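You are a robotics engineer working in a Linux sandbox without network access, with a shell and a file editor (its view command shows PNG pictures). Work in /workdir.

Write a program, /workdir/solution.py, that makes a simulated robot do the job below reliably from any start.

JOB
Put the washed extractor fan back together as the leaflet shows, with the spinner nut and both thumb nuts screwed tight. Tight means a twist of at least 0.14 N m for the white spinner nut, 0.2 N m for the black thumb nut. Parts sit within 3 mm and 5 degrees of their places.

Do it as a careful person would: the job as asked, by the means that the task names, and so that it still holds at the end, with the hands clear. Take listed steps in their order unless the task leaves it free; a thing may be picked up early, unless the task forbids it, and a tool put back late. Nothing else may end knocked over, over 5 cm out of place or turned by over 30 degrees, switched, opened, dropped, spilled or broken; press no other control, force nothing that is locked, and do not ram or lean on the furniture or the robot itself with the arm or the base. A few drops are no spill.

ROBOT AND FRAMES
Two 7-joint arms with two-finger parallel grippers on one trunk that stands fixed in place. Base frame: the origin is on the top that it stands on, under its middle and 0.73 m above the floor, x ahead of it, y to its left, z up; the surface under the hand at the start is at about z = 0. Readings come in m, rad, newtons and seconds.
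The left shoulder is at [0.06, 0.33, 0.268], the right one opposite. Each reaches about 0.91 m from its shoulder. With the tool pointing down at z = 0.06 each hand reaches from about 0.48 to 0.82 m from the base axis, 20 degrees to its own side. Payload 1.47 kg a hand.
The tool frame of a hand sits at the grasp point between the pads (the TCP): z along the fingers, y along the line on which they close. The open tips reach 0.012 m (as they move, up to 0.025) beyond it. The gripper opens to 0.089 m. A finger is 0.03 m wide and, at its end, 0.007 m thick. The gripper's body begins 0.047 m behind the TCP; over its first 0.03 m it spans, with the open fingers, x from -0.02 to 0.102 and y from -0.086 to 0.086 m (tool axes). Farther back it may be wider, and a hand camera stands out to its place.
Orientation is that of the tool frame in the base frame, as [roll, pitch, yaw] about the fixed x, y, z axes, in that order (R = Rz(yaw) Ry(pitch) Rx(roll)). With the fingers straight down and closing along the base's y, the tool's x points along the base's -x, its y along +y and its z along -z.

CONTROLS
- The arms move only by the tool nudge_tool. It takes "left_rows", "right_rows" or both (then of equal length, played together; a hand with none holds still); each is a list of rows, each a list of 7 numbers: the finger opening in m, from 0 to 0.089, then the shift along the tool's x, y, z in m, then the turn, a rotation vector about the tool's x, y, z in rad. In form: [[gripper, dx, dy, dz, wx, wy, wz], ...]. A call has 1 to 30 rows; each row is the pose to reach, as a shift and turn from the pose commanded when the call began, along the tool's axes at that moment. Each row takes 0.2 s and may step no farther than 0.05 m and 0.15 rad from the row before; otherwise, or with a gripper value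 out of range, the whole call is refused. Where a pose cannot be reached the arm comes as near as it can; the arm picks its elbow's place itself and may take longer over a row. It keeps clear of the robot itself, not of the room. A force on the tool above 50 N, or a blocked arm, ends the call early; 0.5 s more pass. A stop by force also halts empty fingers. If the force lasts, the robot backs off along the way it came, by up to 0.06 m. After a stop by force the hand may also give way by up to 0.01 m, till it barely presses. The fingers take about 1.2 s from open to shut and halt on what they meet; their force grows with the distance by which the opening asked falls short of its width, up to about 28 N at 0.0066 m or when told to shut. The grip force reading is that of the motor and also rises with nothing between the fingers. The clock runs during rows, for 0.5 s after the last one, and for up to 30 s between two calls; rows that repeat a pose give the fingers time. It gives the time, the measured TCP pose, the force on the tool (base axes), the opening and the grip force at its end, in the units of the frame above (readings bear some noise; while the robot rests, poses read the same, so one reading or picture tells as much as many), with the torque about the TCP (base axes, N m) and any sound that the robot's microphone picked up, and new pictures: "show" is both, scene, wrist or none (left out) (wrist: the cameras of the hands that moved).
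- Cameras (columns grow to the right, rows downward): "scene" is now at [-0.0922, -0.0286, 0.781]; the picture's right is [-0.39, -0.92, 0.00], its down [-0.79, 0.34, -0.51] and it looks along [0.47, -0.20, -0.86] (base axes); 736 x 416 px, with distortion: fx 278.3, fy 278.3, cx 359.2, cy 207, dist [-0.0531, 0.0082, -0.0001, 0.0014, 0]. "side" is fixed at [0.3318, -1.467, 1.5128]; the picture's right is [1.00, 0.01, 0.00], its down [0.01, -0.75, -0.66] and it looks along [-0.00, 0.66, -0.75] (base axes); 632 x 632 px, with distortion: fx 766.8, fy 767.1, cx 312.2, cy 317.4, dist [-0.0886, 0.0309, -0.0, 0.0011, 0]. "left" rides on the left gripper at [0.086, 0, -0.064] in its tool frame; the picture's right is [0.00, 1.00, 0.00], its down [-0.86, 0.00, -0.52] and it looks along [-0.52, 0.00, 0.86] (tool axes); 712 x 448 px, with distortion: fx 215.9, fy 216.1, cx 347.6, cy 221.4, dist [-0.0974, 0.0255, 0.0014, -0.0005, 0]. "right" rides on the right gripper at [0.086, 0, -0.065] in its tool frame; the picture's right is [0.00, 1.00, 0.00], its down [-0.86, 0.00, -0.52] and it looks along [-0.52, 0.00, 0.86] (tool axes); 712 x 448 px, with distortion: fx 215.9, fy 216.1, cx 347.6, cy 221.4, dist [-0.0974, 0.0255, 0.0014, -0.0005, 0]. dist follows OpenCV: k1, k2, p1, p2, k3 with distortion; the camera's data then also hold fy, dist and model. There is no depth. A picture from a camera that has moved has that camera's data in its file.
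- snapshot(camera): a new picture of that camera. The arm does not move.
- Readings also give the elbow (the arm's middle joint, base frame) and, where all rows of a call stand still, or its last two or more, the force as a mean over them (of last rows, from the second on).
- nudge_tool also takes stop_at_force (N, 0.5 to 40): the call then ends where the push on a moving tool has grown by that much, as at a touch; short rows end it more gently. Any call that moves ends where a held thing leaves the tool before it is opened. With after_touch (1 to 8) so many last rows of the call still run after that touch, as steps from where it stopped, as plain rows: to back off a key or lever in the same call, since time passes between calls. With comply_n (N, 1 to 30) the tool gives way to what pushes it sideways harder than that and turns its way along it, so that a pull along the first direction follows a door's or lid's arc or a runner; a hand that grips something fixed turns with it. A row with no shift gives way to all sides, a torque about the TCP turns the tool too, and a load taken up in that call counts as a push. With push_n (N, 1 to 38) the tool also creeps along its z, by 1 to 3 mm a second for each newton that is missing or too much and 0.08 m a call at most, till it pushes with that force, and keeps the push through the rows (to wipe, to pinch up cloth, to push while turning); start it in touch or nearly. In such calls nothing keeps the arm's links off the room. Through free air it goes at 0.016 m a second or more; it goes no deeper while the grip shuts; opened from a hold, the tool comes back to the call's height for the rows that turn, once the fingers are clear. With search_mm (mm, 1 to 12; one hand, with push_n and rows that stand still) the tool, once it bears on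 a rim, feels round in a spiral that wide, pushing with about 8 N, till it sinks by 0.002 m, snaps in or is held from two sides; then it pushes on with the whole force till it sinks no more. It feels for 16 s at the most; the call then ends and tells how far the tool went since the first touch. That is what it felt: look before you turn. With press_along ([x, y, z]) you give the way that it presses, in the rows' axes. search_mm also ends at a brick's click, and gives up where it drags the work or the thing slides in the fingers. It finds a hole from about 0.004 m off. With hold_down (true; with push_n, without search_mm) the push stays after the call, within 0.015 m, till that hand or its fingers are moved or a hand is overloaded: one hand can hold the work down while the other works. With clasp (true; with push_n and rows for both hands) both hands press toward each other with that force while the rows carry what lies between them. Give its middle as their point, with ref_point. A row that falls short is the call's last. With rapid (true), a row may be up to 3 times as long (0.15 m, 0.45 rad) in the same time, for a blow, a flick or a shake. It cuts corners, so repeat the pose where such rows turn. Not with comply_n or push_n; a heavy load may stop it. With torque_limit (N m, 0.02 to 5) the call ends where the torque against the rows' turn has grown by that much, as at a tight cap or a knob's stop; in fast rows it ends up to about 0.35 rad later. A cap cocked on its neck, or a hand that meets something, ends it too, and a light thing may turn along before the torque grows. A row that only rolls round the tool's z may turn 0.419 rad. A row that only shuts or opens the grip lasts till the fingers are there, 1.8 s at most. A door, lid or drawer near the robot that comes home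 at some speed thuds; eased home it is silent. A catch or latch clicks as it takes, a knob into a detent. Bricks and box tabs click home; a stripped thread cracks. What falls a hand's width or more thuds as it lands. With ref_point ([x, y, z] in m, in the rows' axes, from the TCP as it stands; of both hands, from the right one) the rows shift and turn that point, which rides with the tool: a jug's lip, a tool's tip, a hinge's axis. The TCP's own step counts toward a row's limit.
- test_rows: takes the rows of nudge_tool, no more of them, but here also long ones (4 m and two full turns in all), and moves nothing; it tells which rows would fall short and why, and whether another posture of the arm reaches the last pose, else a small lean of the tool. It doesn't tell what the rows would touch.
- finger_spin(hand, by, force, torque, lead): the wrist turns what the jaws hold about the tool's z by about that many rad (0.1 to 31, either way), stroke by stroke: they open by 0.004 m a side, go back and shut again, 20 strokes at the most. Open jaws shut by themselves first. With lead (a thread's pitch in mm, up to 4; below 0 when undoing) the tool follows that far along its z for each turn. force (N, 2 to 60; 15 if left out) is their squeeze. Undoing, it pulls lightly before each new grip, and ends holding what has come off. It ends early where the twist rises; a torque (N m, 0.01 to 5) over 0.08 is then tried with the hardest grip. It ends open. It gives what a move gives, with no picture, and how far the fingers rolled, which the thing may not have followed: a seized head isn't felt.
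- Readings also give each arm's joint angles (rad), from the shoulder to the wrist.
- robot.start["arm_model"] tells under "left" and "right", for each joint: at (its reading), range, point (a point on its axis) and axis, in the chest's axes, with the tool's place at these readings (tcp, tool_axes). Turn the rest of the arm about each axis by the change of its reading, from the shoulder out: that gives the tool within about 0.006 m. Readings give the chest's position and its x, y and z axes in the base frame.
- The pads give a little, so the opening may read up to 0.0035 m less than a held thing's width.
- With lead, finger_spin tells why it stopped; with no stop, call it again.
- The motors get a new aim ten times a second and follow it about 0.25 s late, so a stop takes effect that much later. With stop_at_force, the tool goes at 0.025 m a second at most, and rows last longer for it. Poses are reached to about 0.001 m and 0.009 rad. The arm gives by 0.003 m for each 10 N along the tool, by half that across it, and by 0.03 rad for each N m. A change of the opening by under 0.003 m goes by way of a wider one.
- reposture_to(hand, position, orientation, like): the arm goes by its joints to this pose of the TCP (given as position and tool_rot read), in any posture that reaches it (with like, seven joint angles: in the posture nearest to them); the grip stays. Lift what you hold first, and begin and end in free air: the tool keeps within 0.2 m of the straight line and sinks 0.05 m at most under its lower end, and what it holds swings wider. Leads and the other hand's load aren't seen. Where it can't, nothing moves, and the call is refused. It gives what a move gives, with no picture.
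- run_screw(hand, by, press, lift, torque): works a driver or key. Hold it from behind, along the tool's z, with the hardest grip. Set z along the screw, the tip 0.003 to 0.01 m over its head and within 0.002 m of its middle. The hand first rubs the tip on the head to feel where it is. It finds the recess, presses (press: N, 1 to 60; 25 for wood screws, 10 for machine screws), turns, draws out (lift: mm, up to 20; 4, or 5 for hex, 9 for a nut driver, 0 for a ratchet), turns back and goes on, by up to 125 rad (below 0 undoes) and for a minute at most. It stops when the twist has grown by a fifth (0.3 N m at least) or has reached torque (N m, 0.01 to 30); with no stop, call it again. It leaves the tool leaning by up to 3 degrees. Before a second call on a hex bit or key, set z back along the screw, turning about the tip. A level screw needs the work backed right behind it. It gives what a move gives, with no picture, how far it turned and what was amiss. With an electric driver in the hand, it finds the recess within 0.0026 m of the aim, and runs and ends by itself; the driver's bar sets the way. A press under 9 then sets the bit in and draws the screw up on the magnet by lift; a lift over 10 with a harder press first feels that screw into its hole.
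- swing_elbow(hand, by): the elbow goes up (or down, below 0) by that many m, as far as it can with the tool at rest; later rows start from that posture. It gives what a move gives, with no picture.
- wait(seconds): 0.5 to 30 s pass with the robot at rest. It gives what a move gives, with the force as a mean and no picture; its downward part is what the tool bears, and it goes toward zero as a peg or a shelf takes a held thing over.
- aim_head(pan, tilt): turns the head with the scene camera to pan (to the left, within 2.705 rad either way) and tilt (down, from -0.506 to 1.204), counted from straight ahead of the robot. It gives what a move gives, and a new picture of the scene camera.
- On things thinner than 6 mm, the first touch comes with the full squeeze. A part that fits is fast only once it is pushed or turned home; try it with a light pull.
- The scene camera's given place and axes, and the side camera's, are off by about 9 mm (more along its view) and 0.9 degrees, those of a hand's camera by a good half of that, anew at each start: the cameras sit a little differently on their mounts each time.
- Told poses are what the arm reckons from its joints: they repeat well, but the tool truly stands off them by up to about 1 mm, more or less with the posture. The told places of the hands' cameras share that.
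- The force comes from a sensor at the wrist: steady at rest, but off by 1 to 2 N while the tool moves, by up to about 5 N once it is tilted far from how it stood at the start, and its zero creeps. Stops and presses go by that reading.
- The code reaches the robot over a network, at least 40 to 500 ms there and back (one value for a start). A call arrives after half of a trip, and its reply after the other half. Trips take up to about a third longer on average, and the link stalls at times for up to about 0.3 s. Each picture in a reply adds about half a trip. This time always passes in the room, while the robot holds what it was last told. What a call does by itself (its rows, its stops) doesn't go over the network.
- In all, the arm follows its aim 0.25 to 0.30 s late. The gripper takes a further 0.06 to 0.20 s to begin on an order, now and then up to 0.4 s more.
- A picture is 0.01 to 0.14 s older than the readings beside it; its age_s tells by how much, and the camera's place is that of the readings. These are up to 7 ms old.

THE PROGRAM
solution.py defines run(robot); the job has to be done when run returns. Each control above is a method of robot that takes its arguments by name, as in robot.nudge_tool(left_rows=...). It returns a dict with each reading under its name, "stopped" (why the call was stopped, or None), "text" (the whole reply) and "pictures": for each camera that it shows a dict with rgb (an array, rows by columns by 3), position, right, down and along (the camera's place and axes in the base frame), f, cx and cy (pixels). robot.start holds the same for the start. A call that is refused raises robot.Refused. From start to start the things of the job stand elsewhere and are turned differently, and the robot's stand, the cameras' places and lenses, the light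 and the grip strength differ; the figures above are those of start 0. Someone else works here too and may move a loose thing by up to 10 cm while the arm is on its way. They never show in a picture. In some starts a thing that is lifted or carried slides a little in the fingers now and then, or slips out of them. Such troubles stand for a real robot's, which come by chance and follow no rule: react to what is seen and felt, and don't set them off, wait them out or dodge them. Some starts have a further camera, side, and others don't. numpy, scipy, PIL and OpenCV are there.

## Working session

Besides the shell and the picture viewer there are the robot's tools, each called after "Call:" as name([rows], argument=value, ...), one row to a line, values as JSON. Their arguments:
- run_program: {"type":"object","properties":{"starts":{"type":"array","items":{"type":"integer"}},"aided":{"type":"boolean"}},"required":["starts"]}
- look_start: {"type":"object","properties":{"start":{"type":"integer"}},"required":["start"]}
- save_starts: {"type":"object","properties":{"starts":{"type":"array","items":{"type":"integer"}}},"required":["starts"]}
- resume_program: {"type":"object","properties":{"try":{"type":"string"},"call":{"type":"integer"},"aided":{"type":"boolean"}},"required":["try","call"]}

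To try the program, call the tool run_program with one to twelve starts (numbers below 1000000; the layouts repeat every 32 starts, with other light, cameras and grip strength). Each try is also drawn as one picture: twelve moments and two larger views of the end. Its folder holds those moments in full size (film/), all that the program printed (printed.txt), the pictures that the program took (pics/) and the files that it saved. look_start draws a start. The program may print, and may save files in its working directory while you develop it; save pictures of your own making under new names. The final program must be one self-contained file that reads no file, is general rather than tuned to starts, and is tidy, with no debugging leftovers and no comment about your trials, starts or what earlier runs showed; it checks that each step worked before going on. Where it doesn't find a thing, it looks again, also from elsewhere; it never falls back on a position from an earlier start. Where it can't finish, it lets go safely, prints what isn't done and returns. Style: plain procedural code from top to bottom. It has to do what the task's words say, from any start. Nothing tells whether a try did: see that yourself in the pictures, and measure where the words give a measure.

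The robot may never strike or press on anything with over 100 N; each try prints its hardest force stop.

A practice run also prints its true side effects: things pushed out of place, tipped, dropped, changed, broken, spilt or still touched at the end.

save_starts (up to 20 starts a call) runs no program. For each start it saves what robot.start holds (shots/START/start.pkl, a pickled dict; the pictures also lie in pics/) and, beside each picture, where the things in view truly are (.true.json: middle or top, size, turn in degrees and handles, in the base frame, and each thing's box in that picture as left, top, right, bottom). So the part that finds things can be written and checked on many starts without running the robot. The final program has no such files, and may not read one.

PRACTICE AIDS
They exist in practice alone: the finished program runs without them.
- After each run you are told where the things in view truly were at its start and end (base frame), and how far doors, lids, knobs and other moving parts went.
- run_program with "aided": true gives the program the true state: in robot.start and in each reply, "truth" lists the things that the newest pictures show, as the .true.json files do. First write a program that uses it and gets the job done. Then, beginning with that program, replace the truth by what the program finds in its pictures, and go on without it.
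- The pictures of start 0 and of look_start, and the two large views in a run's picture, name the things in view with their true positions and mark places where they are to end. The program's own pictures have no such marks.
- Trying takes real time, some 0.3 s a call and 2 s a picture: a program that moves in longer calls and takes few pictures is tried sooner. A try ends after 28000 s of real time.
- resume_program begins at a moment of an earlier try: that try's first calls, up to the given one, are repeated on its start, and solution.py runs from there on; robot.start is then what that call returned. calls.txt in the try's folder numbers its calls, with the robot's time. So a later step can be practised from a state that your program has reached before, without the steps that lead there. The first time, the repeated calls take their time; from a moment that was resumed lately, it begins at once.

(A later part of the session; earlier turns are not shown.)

```bash
cd /workdir && wc -l src/* && ls runs | tail -30
```

```text
  223 src/10_shapes.py
  213 src/20_vision.py
  161 src/30_motion.py
  106 src/40_find.py
  173 src/50_grasp.py
  213 src/60_fit.py
   62 src/debug.py
   42 src/dev1.py
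   15 src/dev2.py
   29 src/devlib.py
   37 src/main_collect.py
   49 src/main_full.py
   23 src/main_picks.py
 1346 total
005_start0
006_start0
007_start0
007_start19
008_start3
009_start3
010_start3
011_start3
012_start3
013_start3
014_start3
015_start3
016_start3
017_start3
018_start3
019_start3
020_start3
021_start3
022_start3
023_start3
024_start12
024_start14
024_start19
024_start26
025_start4
026_start4
027_start1
027_start12
027_start19
027_start3
```

```bash
cd /workdir && cat src/10_shapes.py src/20_vision.py
```

```text
"""Puts the extractor fan back together in the order of its leaflet.

Poses are 4 x 4 matrices in the base frame; lengths are in metres. The origin
of a part lies under its middle. A hand's heading is the direction of its tool
x axis, the side on which its camera rides.
"""
from types import SimpleNamespace

import cv2
import numpy as np
from scipy.optimize import least_squares
from scipy.spatial.transform import Rotation

# ---------------------------------------------------------------- dimensions

HANDS = ("right", "left")
ARM_FOOT = {"left": np.array([0.06, 0.33]), "right": np.array([0.06, -0.33])}
SIDE = {"left": 1.0, "right": -1.0}
TIP = 0.0245             # from the TCP to the tips of nearly shut fingers
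WIDE_OPEN = 0.089
TRAVEL_HEIGHT = 0.175
TRAY_FLOOR = 0.004

RIM_TOP = 0.084
RIM_OUTER = 0.108
RIM_INNER = 0.086
STUD_Y = 0.098
STUD_TOP = 0.114
SHAFT_TOP = 0.077
POCKET_X = -0.1328
POCKET_TOP = 0.0565
POCKET_FLOOR = 0.044
MOTOR_TOP = 0.028
PLATE_TOP = 0.005
RAIL_TOP = 0.014
SLOT_PITCH = 0.022
SLAT_TOP = 0.019
TAB_TOP = 0.009
BAR_TOP = 0.005


class Trouble(Exception):
    """A step did not work out."""


# --------------------------------------------------------------------- poses

def shift(x=0.0, y=0.0, z=0.0):
    pose = np.eye(4)
    pose[:3, 3] = x, y, z
    return pose


def turn(x=0.0, y=0.0, z=0.0):
    pose = np.eye(4)
    pose[:3, :3] = Rotation.from_rotvec([x, y, z]).as_matrix()
    return pose


def upright(x, y, z, yaw=0.0):
    return shift(x, y, z) @ turn(z=yaw)


DOWN = turn(x=np.pi)


def pointing_down(x, y, z, heading):
    return upright(x, y, z, heading) @ DOWN


def yaw_of(pose):
    return np.arctan2(pose[1, 0], pose[0, 0])


def wrap(angle):
    return (angle + np.pi) % (2 * np.pi) - np.pi


def direction(angle):
    return np.array([np.cos(angle), np.sin(angle)])


def apply(pose, points):
    return np.asarray(points, float) @ pose[:3, :3].T + pose[:3, 3]


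def as_step(pose):
    return np.r_[pose[:3, 3], Rotation.from_matrix(pose[:3, :3]).as_rotvec()]


def from_step(step):
    return shift(*step[:3]) @ turn(*step[3:])


def apart(a, b):
    return np.linalg.norm(a[:2, 3] - b[:2, 3])


# ------------------------------------------------------------------ outlines
# An outline has a row for each point on a level edge of a part: its place (3),
# the direction out of the part (2), the tint that falls off that way (3; zero
# for any change), and the range of the camera's lean toward that direction
# from which the edge shows (2).

BRIGHT = (0.33, 0.33, 0.33)
BLACK = (-0.6, -0.6, 0.6)
BLUE = (-0.7, 0.2, 0.5)
ORANGE = (0.6, 0.2, -0.7)
CREAM = (0.5, 0.5, -1.0)
ANY = (0.0, 0.0, 0.0)
ALWAYS, FROM_BEHIND, FROM_OUTSIDE = (-9.0, 9.0), (-9.0, 0.06), (0.06, 9.0)


def edge(start, end, z, count, tint=BRIGHT, leans=ALWAYS):
    """A straight edge with the part on its left."""
    start, end = np.array(start, float), np.array(end, float)
    share = ((np.arange(count) + 0.5) / count)[:, None]
    along = (end - start) / np.linalg.norm(end - start)
    return np.c_[start + share * (end - start), np.tile([z, along[1], -along[0], *tint, *leans], (count, 1))]


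def placed(outline, x=0.0, y=0.0, z=0.0, yaw=0.0):
    pose = upright(x, y, z, yaw)
    return np.c_[apply(pose, outline[:, :3]), outline[:, 3:5] @ pose[:2, :2].T, outline[:, 5:]]


def repeated(outline, times):
    """An outline with its copies, evenly turned about the part's middle."""
    return np.vstack([placed(outline, yaw=2 * np.pi * k / times) for k in range(times)])


def hollow(outline):
    return outline * np.r_[1, 1, 1, -1, -1, np.ones(5)]


def oblong(half_x, half_y, z, count_x, count_y, tint=BRIGHT, leans=ALWAYS):
    a, b = half_x - 0.002, half_y - 0.002
    return repeated(np.vstack([edge((a, half_y), (-a, half_y), z, count_x, tint, leans),
                               edge((half_x, -b), (half_x, b), z, count_y, tint, leans)]), 2)


def circle(radius, z, count, tint=BRIGHT, leans=ALWAYS):
    return repeated(np.array([[radius, 0, z, 1, 0, *tint, *leans]]), count)


def black_ring(radius, hole, height):
    return np.vstack([circle(radius, height, 24, BLACK, FROM_BEHIND), circle(radius, 0.0, 24, BLACK, FROM_OUTSIDE),
                      hollow(circle(hole, height, 12))])


RIM = np.vstack([oblong(RIM_OUTER, RIM_OUTER, RIM_TOP, 24, 24), hollow(oblong(RIM_INNER, RIM_INNER, RIM_TOP, 24, 24))])
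POCKET = placed(np.vstack([oblong(0.018, 0.0442, POCKET_TOP, 4, 12), hollow(oblong(0.0153, 0.0414, POCKET_TOP, 4, 12))]),
                x=POCKET_X)
COLLAR = black_ring(0.012, 0.0046, 0.012)
THUMB_NUT = black_ring(0.013, 0.0031, 0.015)
SPINNER = np.vstack([circle(0.016, 0.0135, 32, leans=(-0.5, 9.0)), circle(0.0147, 0.0163, 32, leans=(-9.0, -0.5)),
                     circle(0.016, 0.0, 32, ANY, (0.3, 9.0))])
BLADE = 0.001 * np.array([(17, -12), (25, -23), (35, -32), (45, -33), (56, -30), (68, -16), (73, 2), (73, 17),
                          (63, 22), (53, 19), (32, 6), (21, 3)])
BLADES = repeated(np.vstack([edge(a, b, 0.018, 1, BLUE) for a, b in zip(BLADE, BLADE[1:])]), 5)
HUB = np.vstack([circle(0.020, 0.026, 24, ANY), hollow(circle(0.00475, 0.026, 24))])
TRAP = np.vstack([oblong(0.040, 0.014, 0.030, 16, 8, ORANGE, FROM_BEHIND), oblong(0.040, 0.014, 0, 16, 8, ORANGE, FROM_OUTSIDE),
                  hollow(oblong(0.0375, 0.0115, 0.030, 6, 4, ANY))])
PANEL = np.vstack([
    repeated(np.vstack([edge((0.110, -0.11), (0.110, 0.11), PLATE_TOP, 20),
                        edge((0.088, 0.114), (-0.088, 0.114), RAIL_TOP, 16),
                        placed(hollow(circle(0.0039, RAIL_TOP, 8)), y=STUD_Y)]), 2),
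    hollow(circle(0.0785, PLATE_TOP, 40))])
BAR = np.vstack([oblong(0.090, 0.017, BAR_TOP, 24, 6)]
                + [placed(hollow(circle(0.0039, BAR_TOP, 8)), x) for x in (-0.08, 0, 0.08)])
SLAT = repeated(np.vstack([edge((0.072, 0.0019), (-0.072, 0.0019), SLAT_TOP, 24),
                           edge((0.088, -0.001), (0.088, 0.001), TAB_TOP, 3),
                           edge((0.074, -0.001), (0.074, 0.001), SLAT_TOP, 5, leans=(0.08, 9.0))]), 2)
HELD_SLAT = np.vstack([
    edge((0.070, 0.0019), (0.03, 0.0019), SLAT_TOP, 6, CREAM), edge((0.03, -0.0019), (0.070, -0.0019), SLAT_TOP, 6, CREAM),
    edge((-0.055, 0.0019), (-0.07, 0.0019), SLAT_TOP, 2), edge((-0.07, -0.0019), (-0.055, -0.0019), SLAT_TOP, 2),
    edge((0.088, -0.001), (0.088, 0.001), TAB_TOP, 8, CREAM),
    edge((0.0737, -0.001), (0.0737, 0.001), SLAT_TOP, 4, leans=(0.08, 9.0)),
    edge((-0.074, 0.0007), (-0.074, -0.0007), SLAT_TOP, 8)])

FLAT = (0.01, 0.01, 0, 0, 0, 0.1)       # leeway of a fit, along and about a part's axes
RAISED = (0.01, 0.01, 0.01, 0, 0, 0.1)
FREE = (0.01, 0.01, 0.01, 0.1, 0.1, 0.1)
ROUND = (0.01, 0.01, 0.01, 0, 0, 0)


# --------------------------------------------------------------------- parts

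def make_part(name, outline, hold, width, opening, entry, **more):
    """What there is to know about a kind of part.

    The fingers close along its y axis, from opening to width, with their tips
    at hold, which may slide along x; turns is how many evenly spaced holds are
    alike. It is first sought by its rough outline at the given yaws, lying at
    the height floor. It meets the fan at the height entry over its seat; a nut
    takes its thread at the height thread.
    """
    usual = dict(hand="right", rough=outline, gripped=outline, yaws=(0.0,), turns=24, slides=(0.0,), floor=0.002, leeway=ROUND,
                 play=(0.003, 0.003, 0, 0, 0, 0), end=(0, 0, 0), aside=0.0, thread=0.0)
    return SimpleNamespace(name=name, outline=outline, hold=hold, width=width, opening=opening, entry=entry,
                           size=abs(outline[:, :3]).max(0), **{**usual, **more})


SLIDES = (0.0, -0.005, 0.005)
PARTS = {part.name: part for part in (
    make_part("collar", COLLAR, (0, 0, 0.003), 0.0236, 0.036, 0.049, slides=SLIDES),
    make_part("propeller", HUB, (0, 0, 0.014), 0.040, 0.050, 0.037, rough=BLADES, yaws=np.arange(0, 1.25, 0.06)),
    make_part("spinner nut", SPINNER, (0, 0, 0.004), 0.0318, 0.044, 0.011, slides=SLIDES,
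              thread=0.0075, spin_at=0.004, torque=0.2),
    make_part("oil trap", TRAP, (0.018, 0.01275, 0.016), 0.0025, 0.010, 0.0125, turns=2, leeway=RAISED,
              rough=oblong(0.040, 0.014, 0.030, 14, 6, ORANGE), yaws=np.arange(0, np.pi, 0.08),
              play=(0.003, 0.003, 0.001, 0, 0.02, 0.005), end=(0.04, 0, 0)),
    make_part("panel", PANEL, (0, 0.097, 0.006), 0.034, 0.046, 0.030, hand="left", turns=2, leeway=FREE,
              rough=PANEL[::2], yaws=np.arange(0, np.pi, 0.03), floor=TRAY_FLOOR,
              play=(0.003, 0.003, 0.003, 0.01, 0.02, 0.005), end=(0, STUD_Y, 0), aside=0.06),
    make_part("slat", SLAT, (0, 0, 0.003), 0.004, 0.010, 0.009, turns=2, leeway=RAISED,
              rough=SLAT[::2], yaws=np.arange(0, np.pi, np.pi / 120), floor=TRAY_FLOOR,
              gripped=HELD_SLAT, play=(0.003, 0.003, 0.002, 0, 0, 0.005), end=(0.084, 0, 0)),
    make_part("clamp bar", BAR, (-0.047, 0, 0.0065), 0.014, 0.024, 0.016, hand="left", turns=2, leeway=FREE,
              rough=BAR[::2], yaws=np.arange(0, np.pi, 0.03), floor=0.012,
              play=(0.003, 0.003, 0.003, 0.01, 0.02, 0.005), end=(0.08, 0, 0), aside=0.045),
    make_part("thumb nut", THUMB_NUT, (0, 0, 0.007), 0.0256, 0.038, 0.011, slides=SLIDES,
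              thread=0.0058, spin_at=0.008, torque=0.27))}


# ------------------------------------------------------------------- cameras

def make_view(picture, hand, tool, gap):
    told = np.eye(4)
    told[:3, :3] = np.array([picture["right"], picture["down"], picture["along"]]).T
    told[:3, :3] = Rotation.from_matrix(told[:3, :3]).as_matrix()
    told[:3, 3] = picture["position"]
    image = cv2.GaussianBlur(picture["rgb"].astype(np.float32), (0, 0), 0.6)
    lens = (picture["f"], picture.get("fy", picture["f"]), picture["cx"], picture["cy"],
            *picture.get("dist", np.zeros(5)))
    return {"image": image, "told": told, "lens": lens, "hand": hand, "tool": tool, "gap": gap}


MOUNT = {hand: np.eye(4) for hand in HANDS}   # from a camera's told pose to its true one


def camera_of(view):
    return view["told"] @ MOUNT[view["hand"]]


def project(view, points):
    camera = camera_of(view)
    local = (points - camera[:3, 3]) @ camera[:3, :3]
    depth = np.maximum(local[..., 2], 1e-3)
    x, y = np.clip(local[..., 0] / depth, -9, 9), np.clip(local[..., 1] / depth, -9, 9)
    fx, fy, cx, cy, k1, k2, p1, p2, k3 = view["lens"]
    r = x * x + y * y
    gain = 1 + r * (k1 + r * (k2 + r * k3))
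    return np.stack([fx * (x * gain + 2 * p1 * x * y + p2 * (r + 2 * x * x)) + cx,
                     fy * (y * gain + p1 * (r + 2 * y * y) + 2 * p2 * x * y) + cy], -1)


def in_sight(view, points, margin=0.003):
    """Which points lie in the picture and are not hidden by the hand."""
    pixels = project(view, points)
    rows, columns = view["image"].shape[:2]
    seen = ((pixels > 3) & (pixels < [columns - 4, rows - 4])).all(-1)
    back = np.linalg.inv(view["tool"])
    eye = apply(back, camera_of(view)[:3, 3])
    local = apply(back, points)
    tip = TIP if view["gap"] < 0.05 else 0.018
    for x in (0.016, 0.0, -0.016):
        share = (eye[0] - x) / np.maximum(eye[0] - local[..., 0], 1e-6)
        y = abs(eye[1] + share * (local[..., 1] - eye[1])) - view["gap"] / 2
        z = eye[2] + share * (local[..., 2] - eye[2])
        thick = np.interp(z, [-0.03, -0.012, 0.008, 0.012], [0.06, 0.013, 0.013, 0.007])
        finger = (z < tip + margin) & (y > -margin) & (y < thick + margin)
        seen &= ~((share < 1) & (finger | (z < -0.03) & (y > 0) | (z < -0.06)))
    return seen


def hidden_by(part, pose, eye, points):
    """Which points a part hides from an eye."""
    back = np.linalg.inv(pose)
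    eye, points = apply(back, eye), apply(back, points)
    hidden = np.zeros(len(points), bool)
    for z in np.linspace(0, part.size[2], 4):
        share = (eye[2] - z) / (eye[2] - points[:, 2:])
        hidden |= (abs(eye + share * (points - eye))[:, :2] < part.size[:2] + 0.002).all(1) & (share[:, 0] < 1.01)
    return hidden


def sample(image, pixels):
    pixels = pixels.astype(np.float32)
    return cv2.remap(image, pixels[..., 0], pixels[..., 1], cv2.INTER_CUBIC,
                     borderMode=cv2.BORDER_REPLICATE)


def plan_view(view, middle, half, z, step):
    """The picture laid onto a level plane: its colours, what is in sight, and the places."""
    counts = np.round(np.broadcast_to(half, 2) / step)
    xs, ys = (middle[i] + step * np.arange(-counts[i], counts[i] + 1) for i in (0, 1))
    places = np.stack([*np.meshgrid(xs, ys, indexing="ij"), np.full((len(xs), len(ys)), z)], -1)
    return sample(view["image"], project(view, places)), in_sight(view, places), places


# ---------------------------------------------------------- fitting outlines

def find_edges(view, outline, pose, reach):
    """The strongest edge within reach (pixels) across each point of the outline."""
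    eye = apply(np.linalg.inv(pose), camera_of(view)[:3, 3]) - outline[:, :3]
    lean = (eye[:, :2] * outline[:, 3:5]).sum(1) / np.maximum(eye[:, 2], 1e-3)
    points = apply(pose, outline[:, :3])
    seen = in_sight(view, points) & (lean > outline[:, 8]) & (lean <= outline[:, 9])
    pixels = project(view, points)
    across = outline[:, 3:5] @ pose[:3, :2].T
    along = project(view, points + 1e-4 * np.cross(across, pose[:3, 2])) - pixels
    normals = np.c_[-along[:, 1], along[:, 0]]
    normals /= np.linalg.norm(normals, axis=1, keepdims=True) + 1e-12
    normals *= np.sign((normals * (project(view, points + 1e-4 * across) - pixels)).sum(1))[:, None]
    offsets = np.arange(-reach - 1, reach + 1.01, 0.5)
    profile = sample(view["image"], pixels[:, None] + offsets[:, None] * normals[:, None])
    drop = profile[:, :-2] - profile[:, 2:]
    strength = np.where(outline[:, 5:8].any(1)[:, None], (drop * outline[:, None, 5:8]).sum(2),
                        np.sqrt((drop ** 2).mean(2)))
    best = (strength * (1 - 0.3 * (offsets[1:-1] / reach) ** 2))[:, 1:-1].argmax(1) + 1
    before, peak, after = (strength[np.arange(len(best)), best + k] for k in (-1, 0, 1))
    between = 0.25 * (before - after) / np.minimum(before - 2 * peak + after, -1e-6)
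    found = seen & (peak > 2.0 + 0.02 * profile.mean((1, 2))) & (abs(between) < 0.6)
    return {"pixels": (pixels + normals * (offsets[best + 1] + between)[:, None])[found],
            "normals": normals[found], "rows": outline[found], "seen": seen.sum()}


def edge_errors(view, pose, edges, glare):
    """How far the edges lie outside the outline; glare widens bright things a little."""
    expected = project(view, apply(pose, edges["rows"][:, :3]))
    return ((edges["pixels"] - expected) * edges["normals"]).sum(1) - glare * edges["rows"][:, 5:8].sum(1)


def refine(views, outline, pose, leeway=FLAT, reaches=(5, 3, 1.5, 1.5), pivot=np.eye(4), least=0):
    """Fits an outline to the edges; leeway is the doubt along and about the pivot's axes.

    Gives the pose and the share of the outline in sight, counted as so many
    points at least, that agrees with it in the worst of the views.
    """
    leeway, unpivot = np.array(leeway, float), np.linalg.inv(pivot)
    amounts = np.zeros(7)

    def moved(values):
        return pose @ pivot @ from_step(values[:6] * leeway) @ unpivot

    def errors(values):
        return [edge_errors(view, moved(values), found, 0.4 * np.tanh(0.2 * values[6]))
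                for view, found in zip(views, edges)]

    for reach in reaches:
        edges = [find_edges(view, outline, moved(amounts), reach) for view in views]
        amounts = least_squares(lambda values: np.concatenate(errors(values) + [0.2 * values]), amounts,
                                loss="cauchy", f_scale=reach / 4, max_nfev=12).x
    shares = [(abs(error) < 0.7).sum() / max(found["seen"], 0.25 * len(outline), least)
              for error, found in zip(errors(amounts), edges)]
    return moved(amounts), min(shares)


def match(view, outline, middle, half, z, yaws, step):
    """How well an outline at height z matches the picture at each place of a grid, and at what yaw."""
    pad = int(np.linalg.norm(outline[:, :2], axis=1).max() / step) + 2
    eye = camera_of(view)[:3, 3]
    layers = []
    for level, *tint in np.unique(outline[outline[:, 5:8].any(1)][:, [2, 5, 6, 7]], axis=0):
        colours, seen, places = plan_view(view, middle, np.add(half, pad * step), z + level, step)
        colours = cv2.GaussianBlur(colours, (0, 0), 0.7)
        slope = np.stack(np.gradient(-colours @ np.float32(tint)), -1) * seen[..., None]
        slope /= np.linalg.norm(slope, axis=2, keepdims=True) + 1.0 + 0.025 * abs(colours.mean(2, keepdims=True))
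        lean = np.float32((eye[:2] - places[..., :2]) / (eye[2] - z - level))
        slope *= (np.linalg.norm(lean, axis=2) < 1.5)[..., None]
        layers.append((outline[(outline[:, [2, 5, 6, 7]] == [level, *tint]).all(1)],
                       cv2.split(cv2.GaussianBlur(slope, (0, 0), 0.6)), cv2.split(lean)))
    places = places[pad:-pad, pad:-pad, :2]
    best, best_yaw = np.full(places.shape[:2], -1.0), np.zeros(places.shape[:2])
    for yaw in yaws:
        spin = turn(z=yaw)[:2, :2].T
        score, count = np.zeros(best.shape, np.float32), 0.01
        for rows, slope, lean in layers:
            for (i, j), (a, b), (low, high) in zip(np.round(rows[:, :2] @ spin / step).astype(int) + pad,
                                                   np.float32(rows[:, 3:5] @ spin), rows[:, 8:]):
                window = np.s_[i:i + best.shape[0], j:j + best.shape[1]]
                shows = 1
                if (low, high) != ALWAYS:
                    toward = a * lean[0][window] + b * lean[1][window]
                    shows = (toward > low) & (toward <= high)
                score += shows * (a * slope[0][window] + b * slope[1][window])
                count = count + shows
        score /= count
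        best_yaw[score > best] = yaw
        best = np.maximum(best, score)
    return best, best_yaw, places


def search(views, outline, middle, half, z, yaws, step=0.002, count=1):
    """The best places for an outline: each with its score, its pose and the views that show it best."""
    scores, turns, places = zip(*(match(view, outline, middle, half, z, yaws, step) for view in views))
    scores = np.array(scores)
    ranked = np.sort(scores, axis=0)[-2:]
    total = 0.65 * ranked[-1] + 0.35 * ranked[0]
    finds = []
    for _ in range(count):
        i, j = np.unravel_index(total.argmax(), total.shape)
        order = [k for k in np.argsort(-scores[:, i, j])[:2] if scores[k, i, j] >= min(0.7 * ranked[-1, i, j], ranked[-1, i, j])]
        finds.append((total[i, j], upright(*places[0][i, j], z, turns[order[0]][i, j]), [views[k] for k in order]))
        total[np.linalg.norm(places[0] - places[0][i, j], axis=2) < 0.015] = -1
    return finds


def solve_mount(views, rim):
    """Finds how a camera sits on its mount from views of the frame's rim."""
    hand = views[0]["hand"]
    used, edges = [], []
    for view in views:
        guesses = [search([view], RIM[::2], rim[:2, 3], 0.04, z, yaw_of(rim) + np.arange(-0.06, 0.07, 0.03))[0]
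                   for z in (-0.016, -0.008, 0.0, 0.008, 0.016)]
        pose, share = refine([view], RIM, max(guesses, key=lambda guess: guess[0])[1], FREE)
        if share > 0.5:
            used.append(view)
            edges.append(find_edges(view, RIM, pose, 1.5))
    if len(used) < len(views) - 1:
        return None

    def errors(values):
        MOUNT[hand] = from_step(values[:6] * 0.01)
        pose = rim @ upright(*values[6:8] * 0.01, 0, values[8] * 0.01)
        return np.concatenate([edge_errors(view, pose, found, 0.1 * values[9])
                               for view, found in zip(used, edges)] + [0.3 * values[:6]])

    values = np.zeros(10)
    for scale in (3.0, 0.3):
        values = least_squares(errors, values, loss="soft_l1", f_scale=scale).x
    if np.median(abs(errors(values))) > 0.6:
        MOUNT[hand] = np.eye(4)
        return None
    return rim @ upright(*values[6:8] * 0.01, 0, values[8] * 0.01)
```

```bash
cd /workdir && cat src/30_motion.py src/40_find.py
```

```text
# -------------------------------------------------------------------- motion

ARM = {hand: {} for hand in HANDS}   # the commanded pose and opening of each hand
LAST = {}                            # the newest readings
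OUT_OF_REACH = "out of reach"


def tool_of(hand):
    pose = shift(*LAST[hand + "_position"])
    pose[:3, :3] = Rotation.from_euler("xyz", LAST[hand + "_tool_rot"]).as_matrix()
    return pose


def gap_of(hand):
    return LAST[hand + "_finger_gap"]


def rows_for(hand, poses, gap):
    back = np.linalg.inv(ARM[hand]["aim"])
    return [[float(gap), *map(float, as_step(back @ pose))] for pose in poses]


def play(robot, hand, poses, gap=None, **options):
    """Takes the tool through closely spaced poses; tells why it stopped, or None."""
    arm = ARM[hand]
    if gap is not None:
        arm["gap"] = float(np.clip(gap, 0, WIDE_OPEN))
    for first in range(0, len(poses), 20):
        part = poses[first:first + 20]
        LAST.update(robot.nudge_tool(**{hand + "_rows": rows_for(hand, part, arm["gap"])}, **options))
        arm["aim"] = part[-1]
        miss = as_step(np.linalg.inv(arm["aim"]) @ tool_of(hand))
        short = np.linalg.norm(miss[:3]) > 0.004 or np.linalg.norm(miss[3:]) > 0.04
        if LAST["stopped"] or "push_n" in options:
            arm["aim"] = tool_of(hand)
            return LAST["stopped"]
        if short:
            arm["aim"] = tool_of(hand)
            return OUT_OF_REACH
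        if not options:
            arm["aim"] = arm["aim"] @ from_step(0.25 * miss)
    return None


def line(start, end, step=0.03, spin=0.12):
    whole = as_step(np.linalg.inv(start) @ end)
    count = int(max(np.linalg.norm(whole[:3]) / step, np.linalg.norm(whole[3:]) / spin)) + 1
    return [start @ from_step(whole * (k + 1) / count) for k in range(count)]


def bearing(hand, place):
    offset = place[:2] - ARM_FOOT[hand]
    return np.arctan2(offset[1], offset[0]), np.linalg.norm(offset)


def twist_of(hand, pose):
    """The heading counted from the arm's own direction; the wrist stops near +-pi."""
    return wrap(yaw_of(pose) - bearing(hand, pose[:3, 3])[0])


def swing(hand, start, end):
    """Poses from start to end that keep off the arm's foot and the wrist's stop."""
    wrist = SIDE[hand] * LAST[hand + "_joint angles"][6]
    twists = [wrist + wrap(twist_of(hand, start) - wrist), twist_of(hand, end)]
    angles, radii = np.array([bearing(hand, pose[:3, 3]) for pose in (start, end)]).T
    leans = np.array([as_step(np.linalg.inv(pointing_down(*pose[:3, 3], yaw_of(pose))) @ pose)
                      for pose in (start, end)])
    dense = []
    for share in np.linspace(0, 1, 201):
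        mix = np.array([1 - share, share])
        chord = mix @ [start[:3, 3], end[:3, 3]]
        radius = max(bearing(hand, chord)[1], min(0.28, mix @ radii))
        place = ARM_FOOT[hand] + radius * direction(mix @ angles)
        dense.append(pointing_down(*place, chord[2], mix @ (angles + twists)) @ from_step(mix @ leans))
    steps = [as_step(np.linalg.inv(a) @ b) for a, b in zip(dense, dense[1:])]
    cost = np.cumsum([0] + [max(np.linalg.norm(s[:3]) / 0.04, np.linalg.norm(s[3:]) / 0.13) for s in steps])
    marks = np.linspace(0, cost[-1], int(cost[-1]) + 2)[1:-1]
    return [dense[np.searchsorted(cost, mark)] for mark in marks] + [end]


def lifted(pose, height):
    """The pose drawn back along the fingers to the given height."""
    return pose @ shift(z=max(height - pose[2, 3], 0.0) / min(pose[2, 2], -0.5))


def route(hand, start, end, height=TRAVEL_HEIGHT):
    """Up to the given height, across, and down again."""
    over_start, over_end = lifted(start, height), lifted(end, height)
    poses = swing(hand, over_start, over_end)
    if start[2, 3] < height - 0.003:
        poses = line(start, over_start) + poses
    if end[2, 3] < height - 0.003:
        poses = poses + line(over_end, end)
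    return poses


def reposture(robot, hand, pose):
    """Goes to a pose in free air in the plain posture, with the elbow up."""
    sign = -SIDE[hand]
    like = [sign * bearing(hand, pose[:3, 3])[0], -0.2, 0.0, 2.2, 0.0, 1.0, -sign * twist_of(hand, pose)]
    try:
        LAST.update(robot.reposture_to(
            hand=hand, position=[float(v) for v in pose[:3, 3]], like=[float(v) for v in like],
            orientation=[float(v) for v in Rotation.from_matrix(pose[:3, :3]).as_euler("xyz")]))
    except robot.Refused:
        return
    ARM[hand]["aim"] = tool_of(hand)


def go(robot, hand, pose, gap=None, height=TRAVEL_HEIGHT):
    stop = play(robot, hand, route(hand, ARM[hand]["aim"], pose, height), gap)
    if stop == OUT_OF_REACH:
        dbg("  go: out of reach", status(hand), LAST[hand + "_joint angles"], went()[:200])
        rise(robot, hand, 0.25)
        reposture(robot, hand, lifted(pose, 0.25))
        stop = play(robot, hand, route(hand, ARM[hand]["aim"], pose, height), gap)
    if stop:
        raise Trouble(f"the {hand} hand was stopped on its way ({stop})")


def within_reach(robot, hand, pose):
    """Whether the hand can go to a pose by its usual route."""
    poses = route(hand, ARM[hand]["aim"], pose)
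    poses = poses[::-1][::len(poses) // 25 + 1][::-1]
    try:
        reply = robot.test_rows(**{hand + "_rows": rows_for(hand, poses, ARM[hand]["gap"])})
    except robot.Refused:
        return False
    return f"{hand} hand would fall short" not in reply


def grip(robot, hand, gap):
    play(robot, hand, [ARM[hand]["aim"]], gap)


def feel_to(robot, hand, pose, force=4.0):
    """Moves straight and slowly; tells whether a touch stopped the hand."""
    return play(robot, hand, line(ARM[hand]["aim"], pose, 0.005), stop_at_force=force) is not None


def rise(robot, hand, height=TRAVEL_HEIGHT):
    return play(robot, hand, line(ARM[hand]["aim"], lifted(ARM[hand]["aim"], height), 0.02))


def look(robot, hand):
    picture = robot.snapshot(camera=hand)["pictures"][hand]
    return make_view(picture, hand, tool_of(hand), gap_of(hand))


def camera_over(hand, place, height, heading):
    """The tool pose, at that height, that has the camera straight above a place."""
    return pointing_down(*(place[:2] - 0.086 * direction(heading)), height, heading)


def park(robot, hand):
    angle = 1.35 * SIDE[hand]
    rest = pointing_down(*(ARM_FOOT[hand] + 0.36 * direction(angle)), 0.28, angle)
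    if apart(ARM[hand]["aim"], rest) > 0.02:
        go(robot, hand, rest, height=0.2)


# ------------------------------------------------------------ finding things

FAN = SimpleNamespace(pose=None, outline=RIM, top=RIM_TOP)   # the frame with what is mounted on it
SURVEYS = {}      # the newest round of views of each hand
TAKEN = []        # places from which a part was taken since then


def survey(robot, hand, radius=0.33, offset=0.0):
    """Takes a round of pictures of the table."""
    SURVEYS[hand] = []
    TAKEN.clear()
    for angle in np.arange(-2.0, 1.6, 0.5) if hand == "right" else np.arange(1.0, -1.3, -0.55):
        place = ARM_FOOT[hand] + radius * direction(angle + offset)
        go(robot, hand, pointing_down(*place, 0.27, angle + offset + SIDE[hand] * np.pi / 2), WIDE_OPEN)
        SURVEYS[hand].append(look(robot, hand))


def spot_frame(views, known):
    """The frame's pose, turned as it is known to be or with its pocket where the pictures show it."""
    _, pose, views = search(views, RIM[::3], (0.35, 0.0), (0.25, 0.5), 0.0, np.arange(-0.8, 0.8, 0.06), 0.004)[0]
    pose, _ = refine(views[:1], RIM, pose, RAISED, (8, 5, 3, 1.5))
    quarters = [pose @ turn(z=k * np.pi / 2) for k in range(4)]
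    if known is None:
        pose = max(quarters, key=lambda one: max(refine([view], POCKET, one, FLAT, (4, 2))[1] for view in views))
    else:
        pose = max(quarters, key=lambda one: one[:2, 0] @ known[:2, 0])
    return upright(*pose[:2, 3], 0, yaw_of(pose))


def calibrate(robot, hand):
    """Looks over the table, finds the frame and, by it, the true place of the hand's camera."""
    for radius, offset in ((0.33, 0.0), (0.30, -0.2), (0.36, -0.1)):
        survey(robot, hand, radius, offset)
        rim = spot_frame(SURVEYS[hand], FAN.pose)
        views = []
        for x, y, height, heading in ((0, -0.07, 0.19, -1.57), (0.06, -0.05, 0.15, -0.3), (0.08, 0, 0.22, 0),
                                      (0.06, 0.05, 0.15, 0.3), (0, 0.07, 0.19, 1.57)):
            go(robot, hand, camera_over(hand, rim[:2, 3] + [x, y], height, heading), WIDE_OPEN, 0.15)
            views.append(look(robot, hand))
        rim = solve_mount(views, rim)
        if rim is not None:
            FAN.pose = rim
            dbg("frame", hand, mm(rim), mm6(MOUNT[hand]))
            return
    raise Trouble(f"the {hand} hand's camera does not find the frame")


def lies_loose(pose):
    """Whether a place is clear of the frame and of the arms' feet."""
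    on_frame = abs(apply(np.linalg.inv(FAN.pose), pose[:3, 3])[:2]).max() < RIM_OUTER + 0.005
    return not on_frame and min(bearing(hand, pose[:3, 3])[1] for hand in HANDS) > 0.075


def likely_places(part):
    """Where the survey shows something like the part, best first."""
    middle = (0.28, 0.36 * SIDE[part.hand])
    finds = []
    for score, pose, views in search(SURVEYS[part.hand], part.rough, middle, (0.38, 0.5), part.floor,
                                     part.yaws, 0.003, 12):
        if lies_loose(pose) and all(apart(pose, place) > 0.012 for place in TAKEN):
            pose, share = refine(views, part.outline, pose, RAISED, (3, 1.5, 1.5))
            finds.append((score + 0.5 * share, pose))
    finds.sort(key=lambda find: -find[0])
    dbg("likely", part.name, [(round(s, 2), mm(p)[:2].tolist()) for s, p in finds[:4]])
    return [pose for merit, pose in finds[:4] if merit > 0.6]


def overlook(robot, hand, place):
    """A view of a place and its surroundings from above."""
    angle, radius = bearing(hand, place)
    heading = angle + SIDE[hand] * np.pi / 2
    camera = ARM_FOOT[hand] + max(radius, 0.24) * direction(angle) + 0.045 * direction(heading)
    go(robot, hand, camera_over(hand, camera, TRAVEL_HEIGHT, heading), WIDE_OPEN)
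    return look(robot, hand)


def spot(view, part, hint):
    """The pose of such a part near the hint, or None."""
    finds = []
    for score, pose, _ in search([view], part.rough, hint[:2, 3], 0.12, part.floor, part.yaws, count=8):
        if score < 0.3 or not lies_loose(pose):
            continue
        black = part.name in ("collar", "thumb nut")
        pose, share = refine([view], part.outline, pose, FLAT if black else RAISED)
        rival = 0.0
        if black:
            rival = refine([view], THUMB_NUT if part.name == "collar" else COLLAR, pose)[1]
        dbg("  spot", part.name, round(score, 2), mm(pose), round(share, 2), round(rival, 2))
        if share > max(0.55, rival) and abs(pose[2, 3] - part.floor) < 0.025:
            finds.append((score + share - apart(pose, hint), pose))
    return max(finds, key=lambda find: find[0])[1] if finds else None


def locate(robot, part, hint):
    """Finds a loose part: near the hint, where the survey showed it, or by a new survey."""
    for fresh in (None, (0.30, -0.25), (0.38, -0.1)):
        if fresh:
            survey(robot, part.hand, *fresh)
        for place in ([hint] if hint is not None and not fresh else []) + likely_places(part):
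            view = overlook(robot, part.hand, place[:3, 3])
            pose = spot(view, part, place)
            if pose is not None:
                return pose, view
    raise Trouble(f"the {part.name} is not to be found")
```

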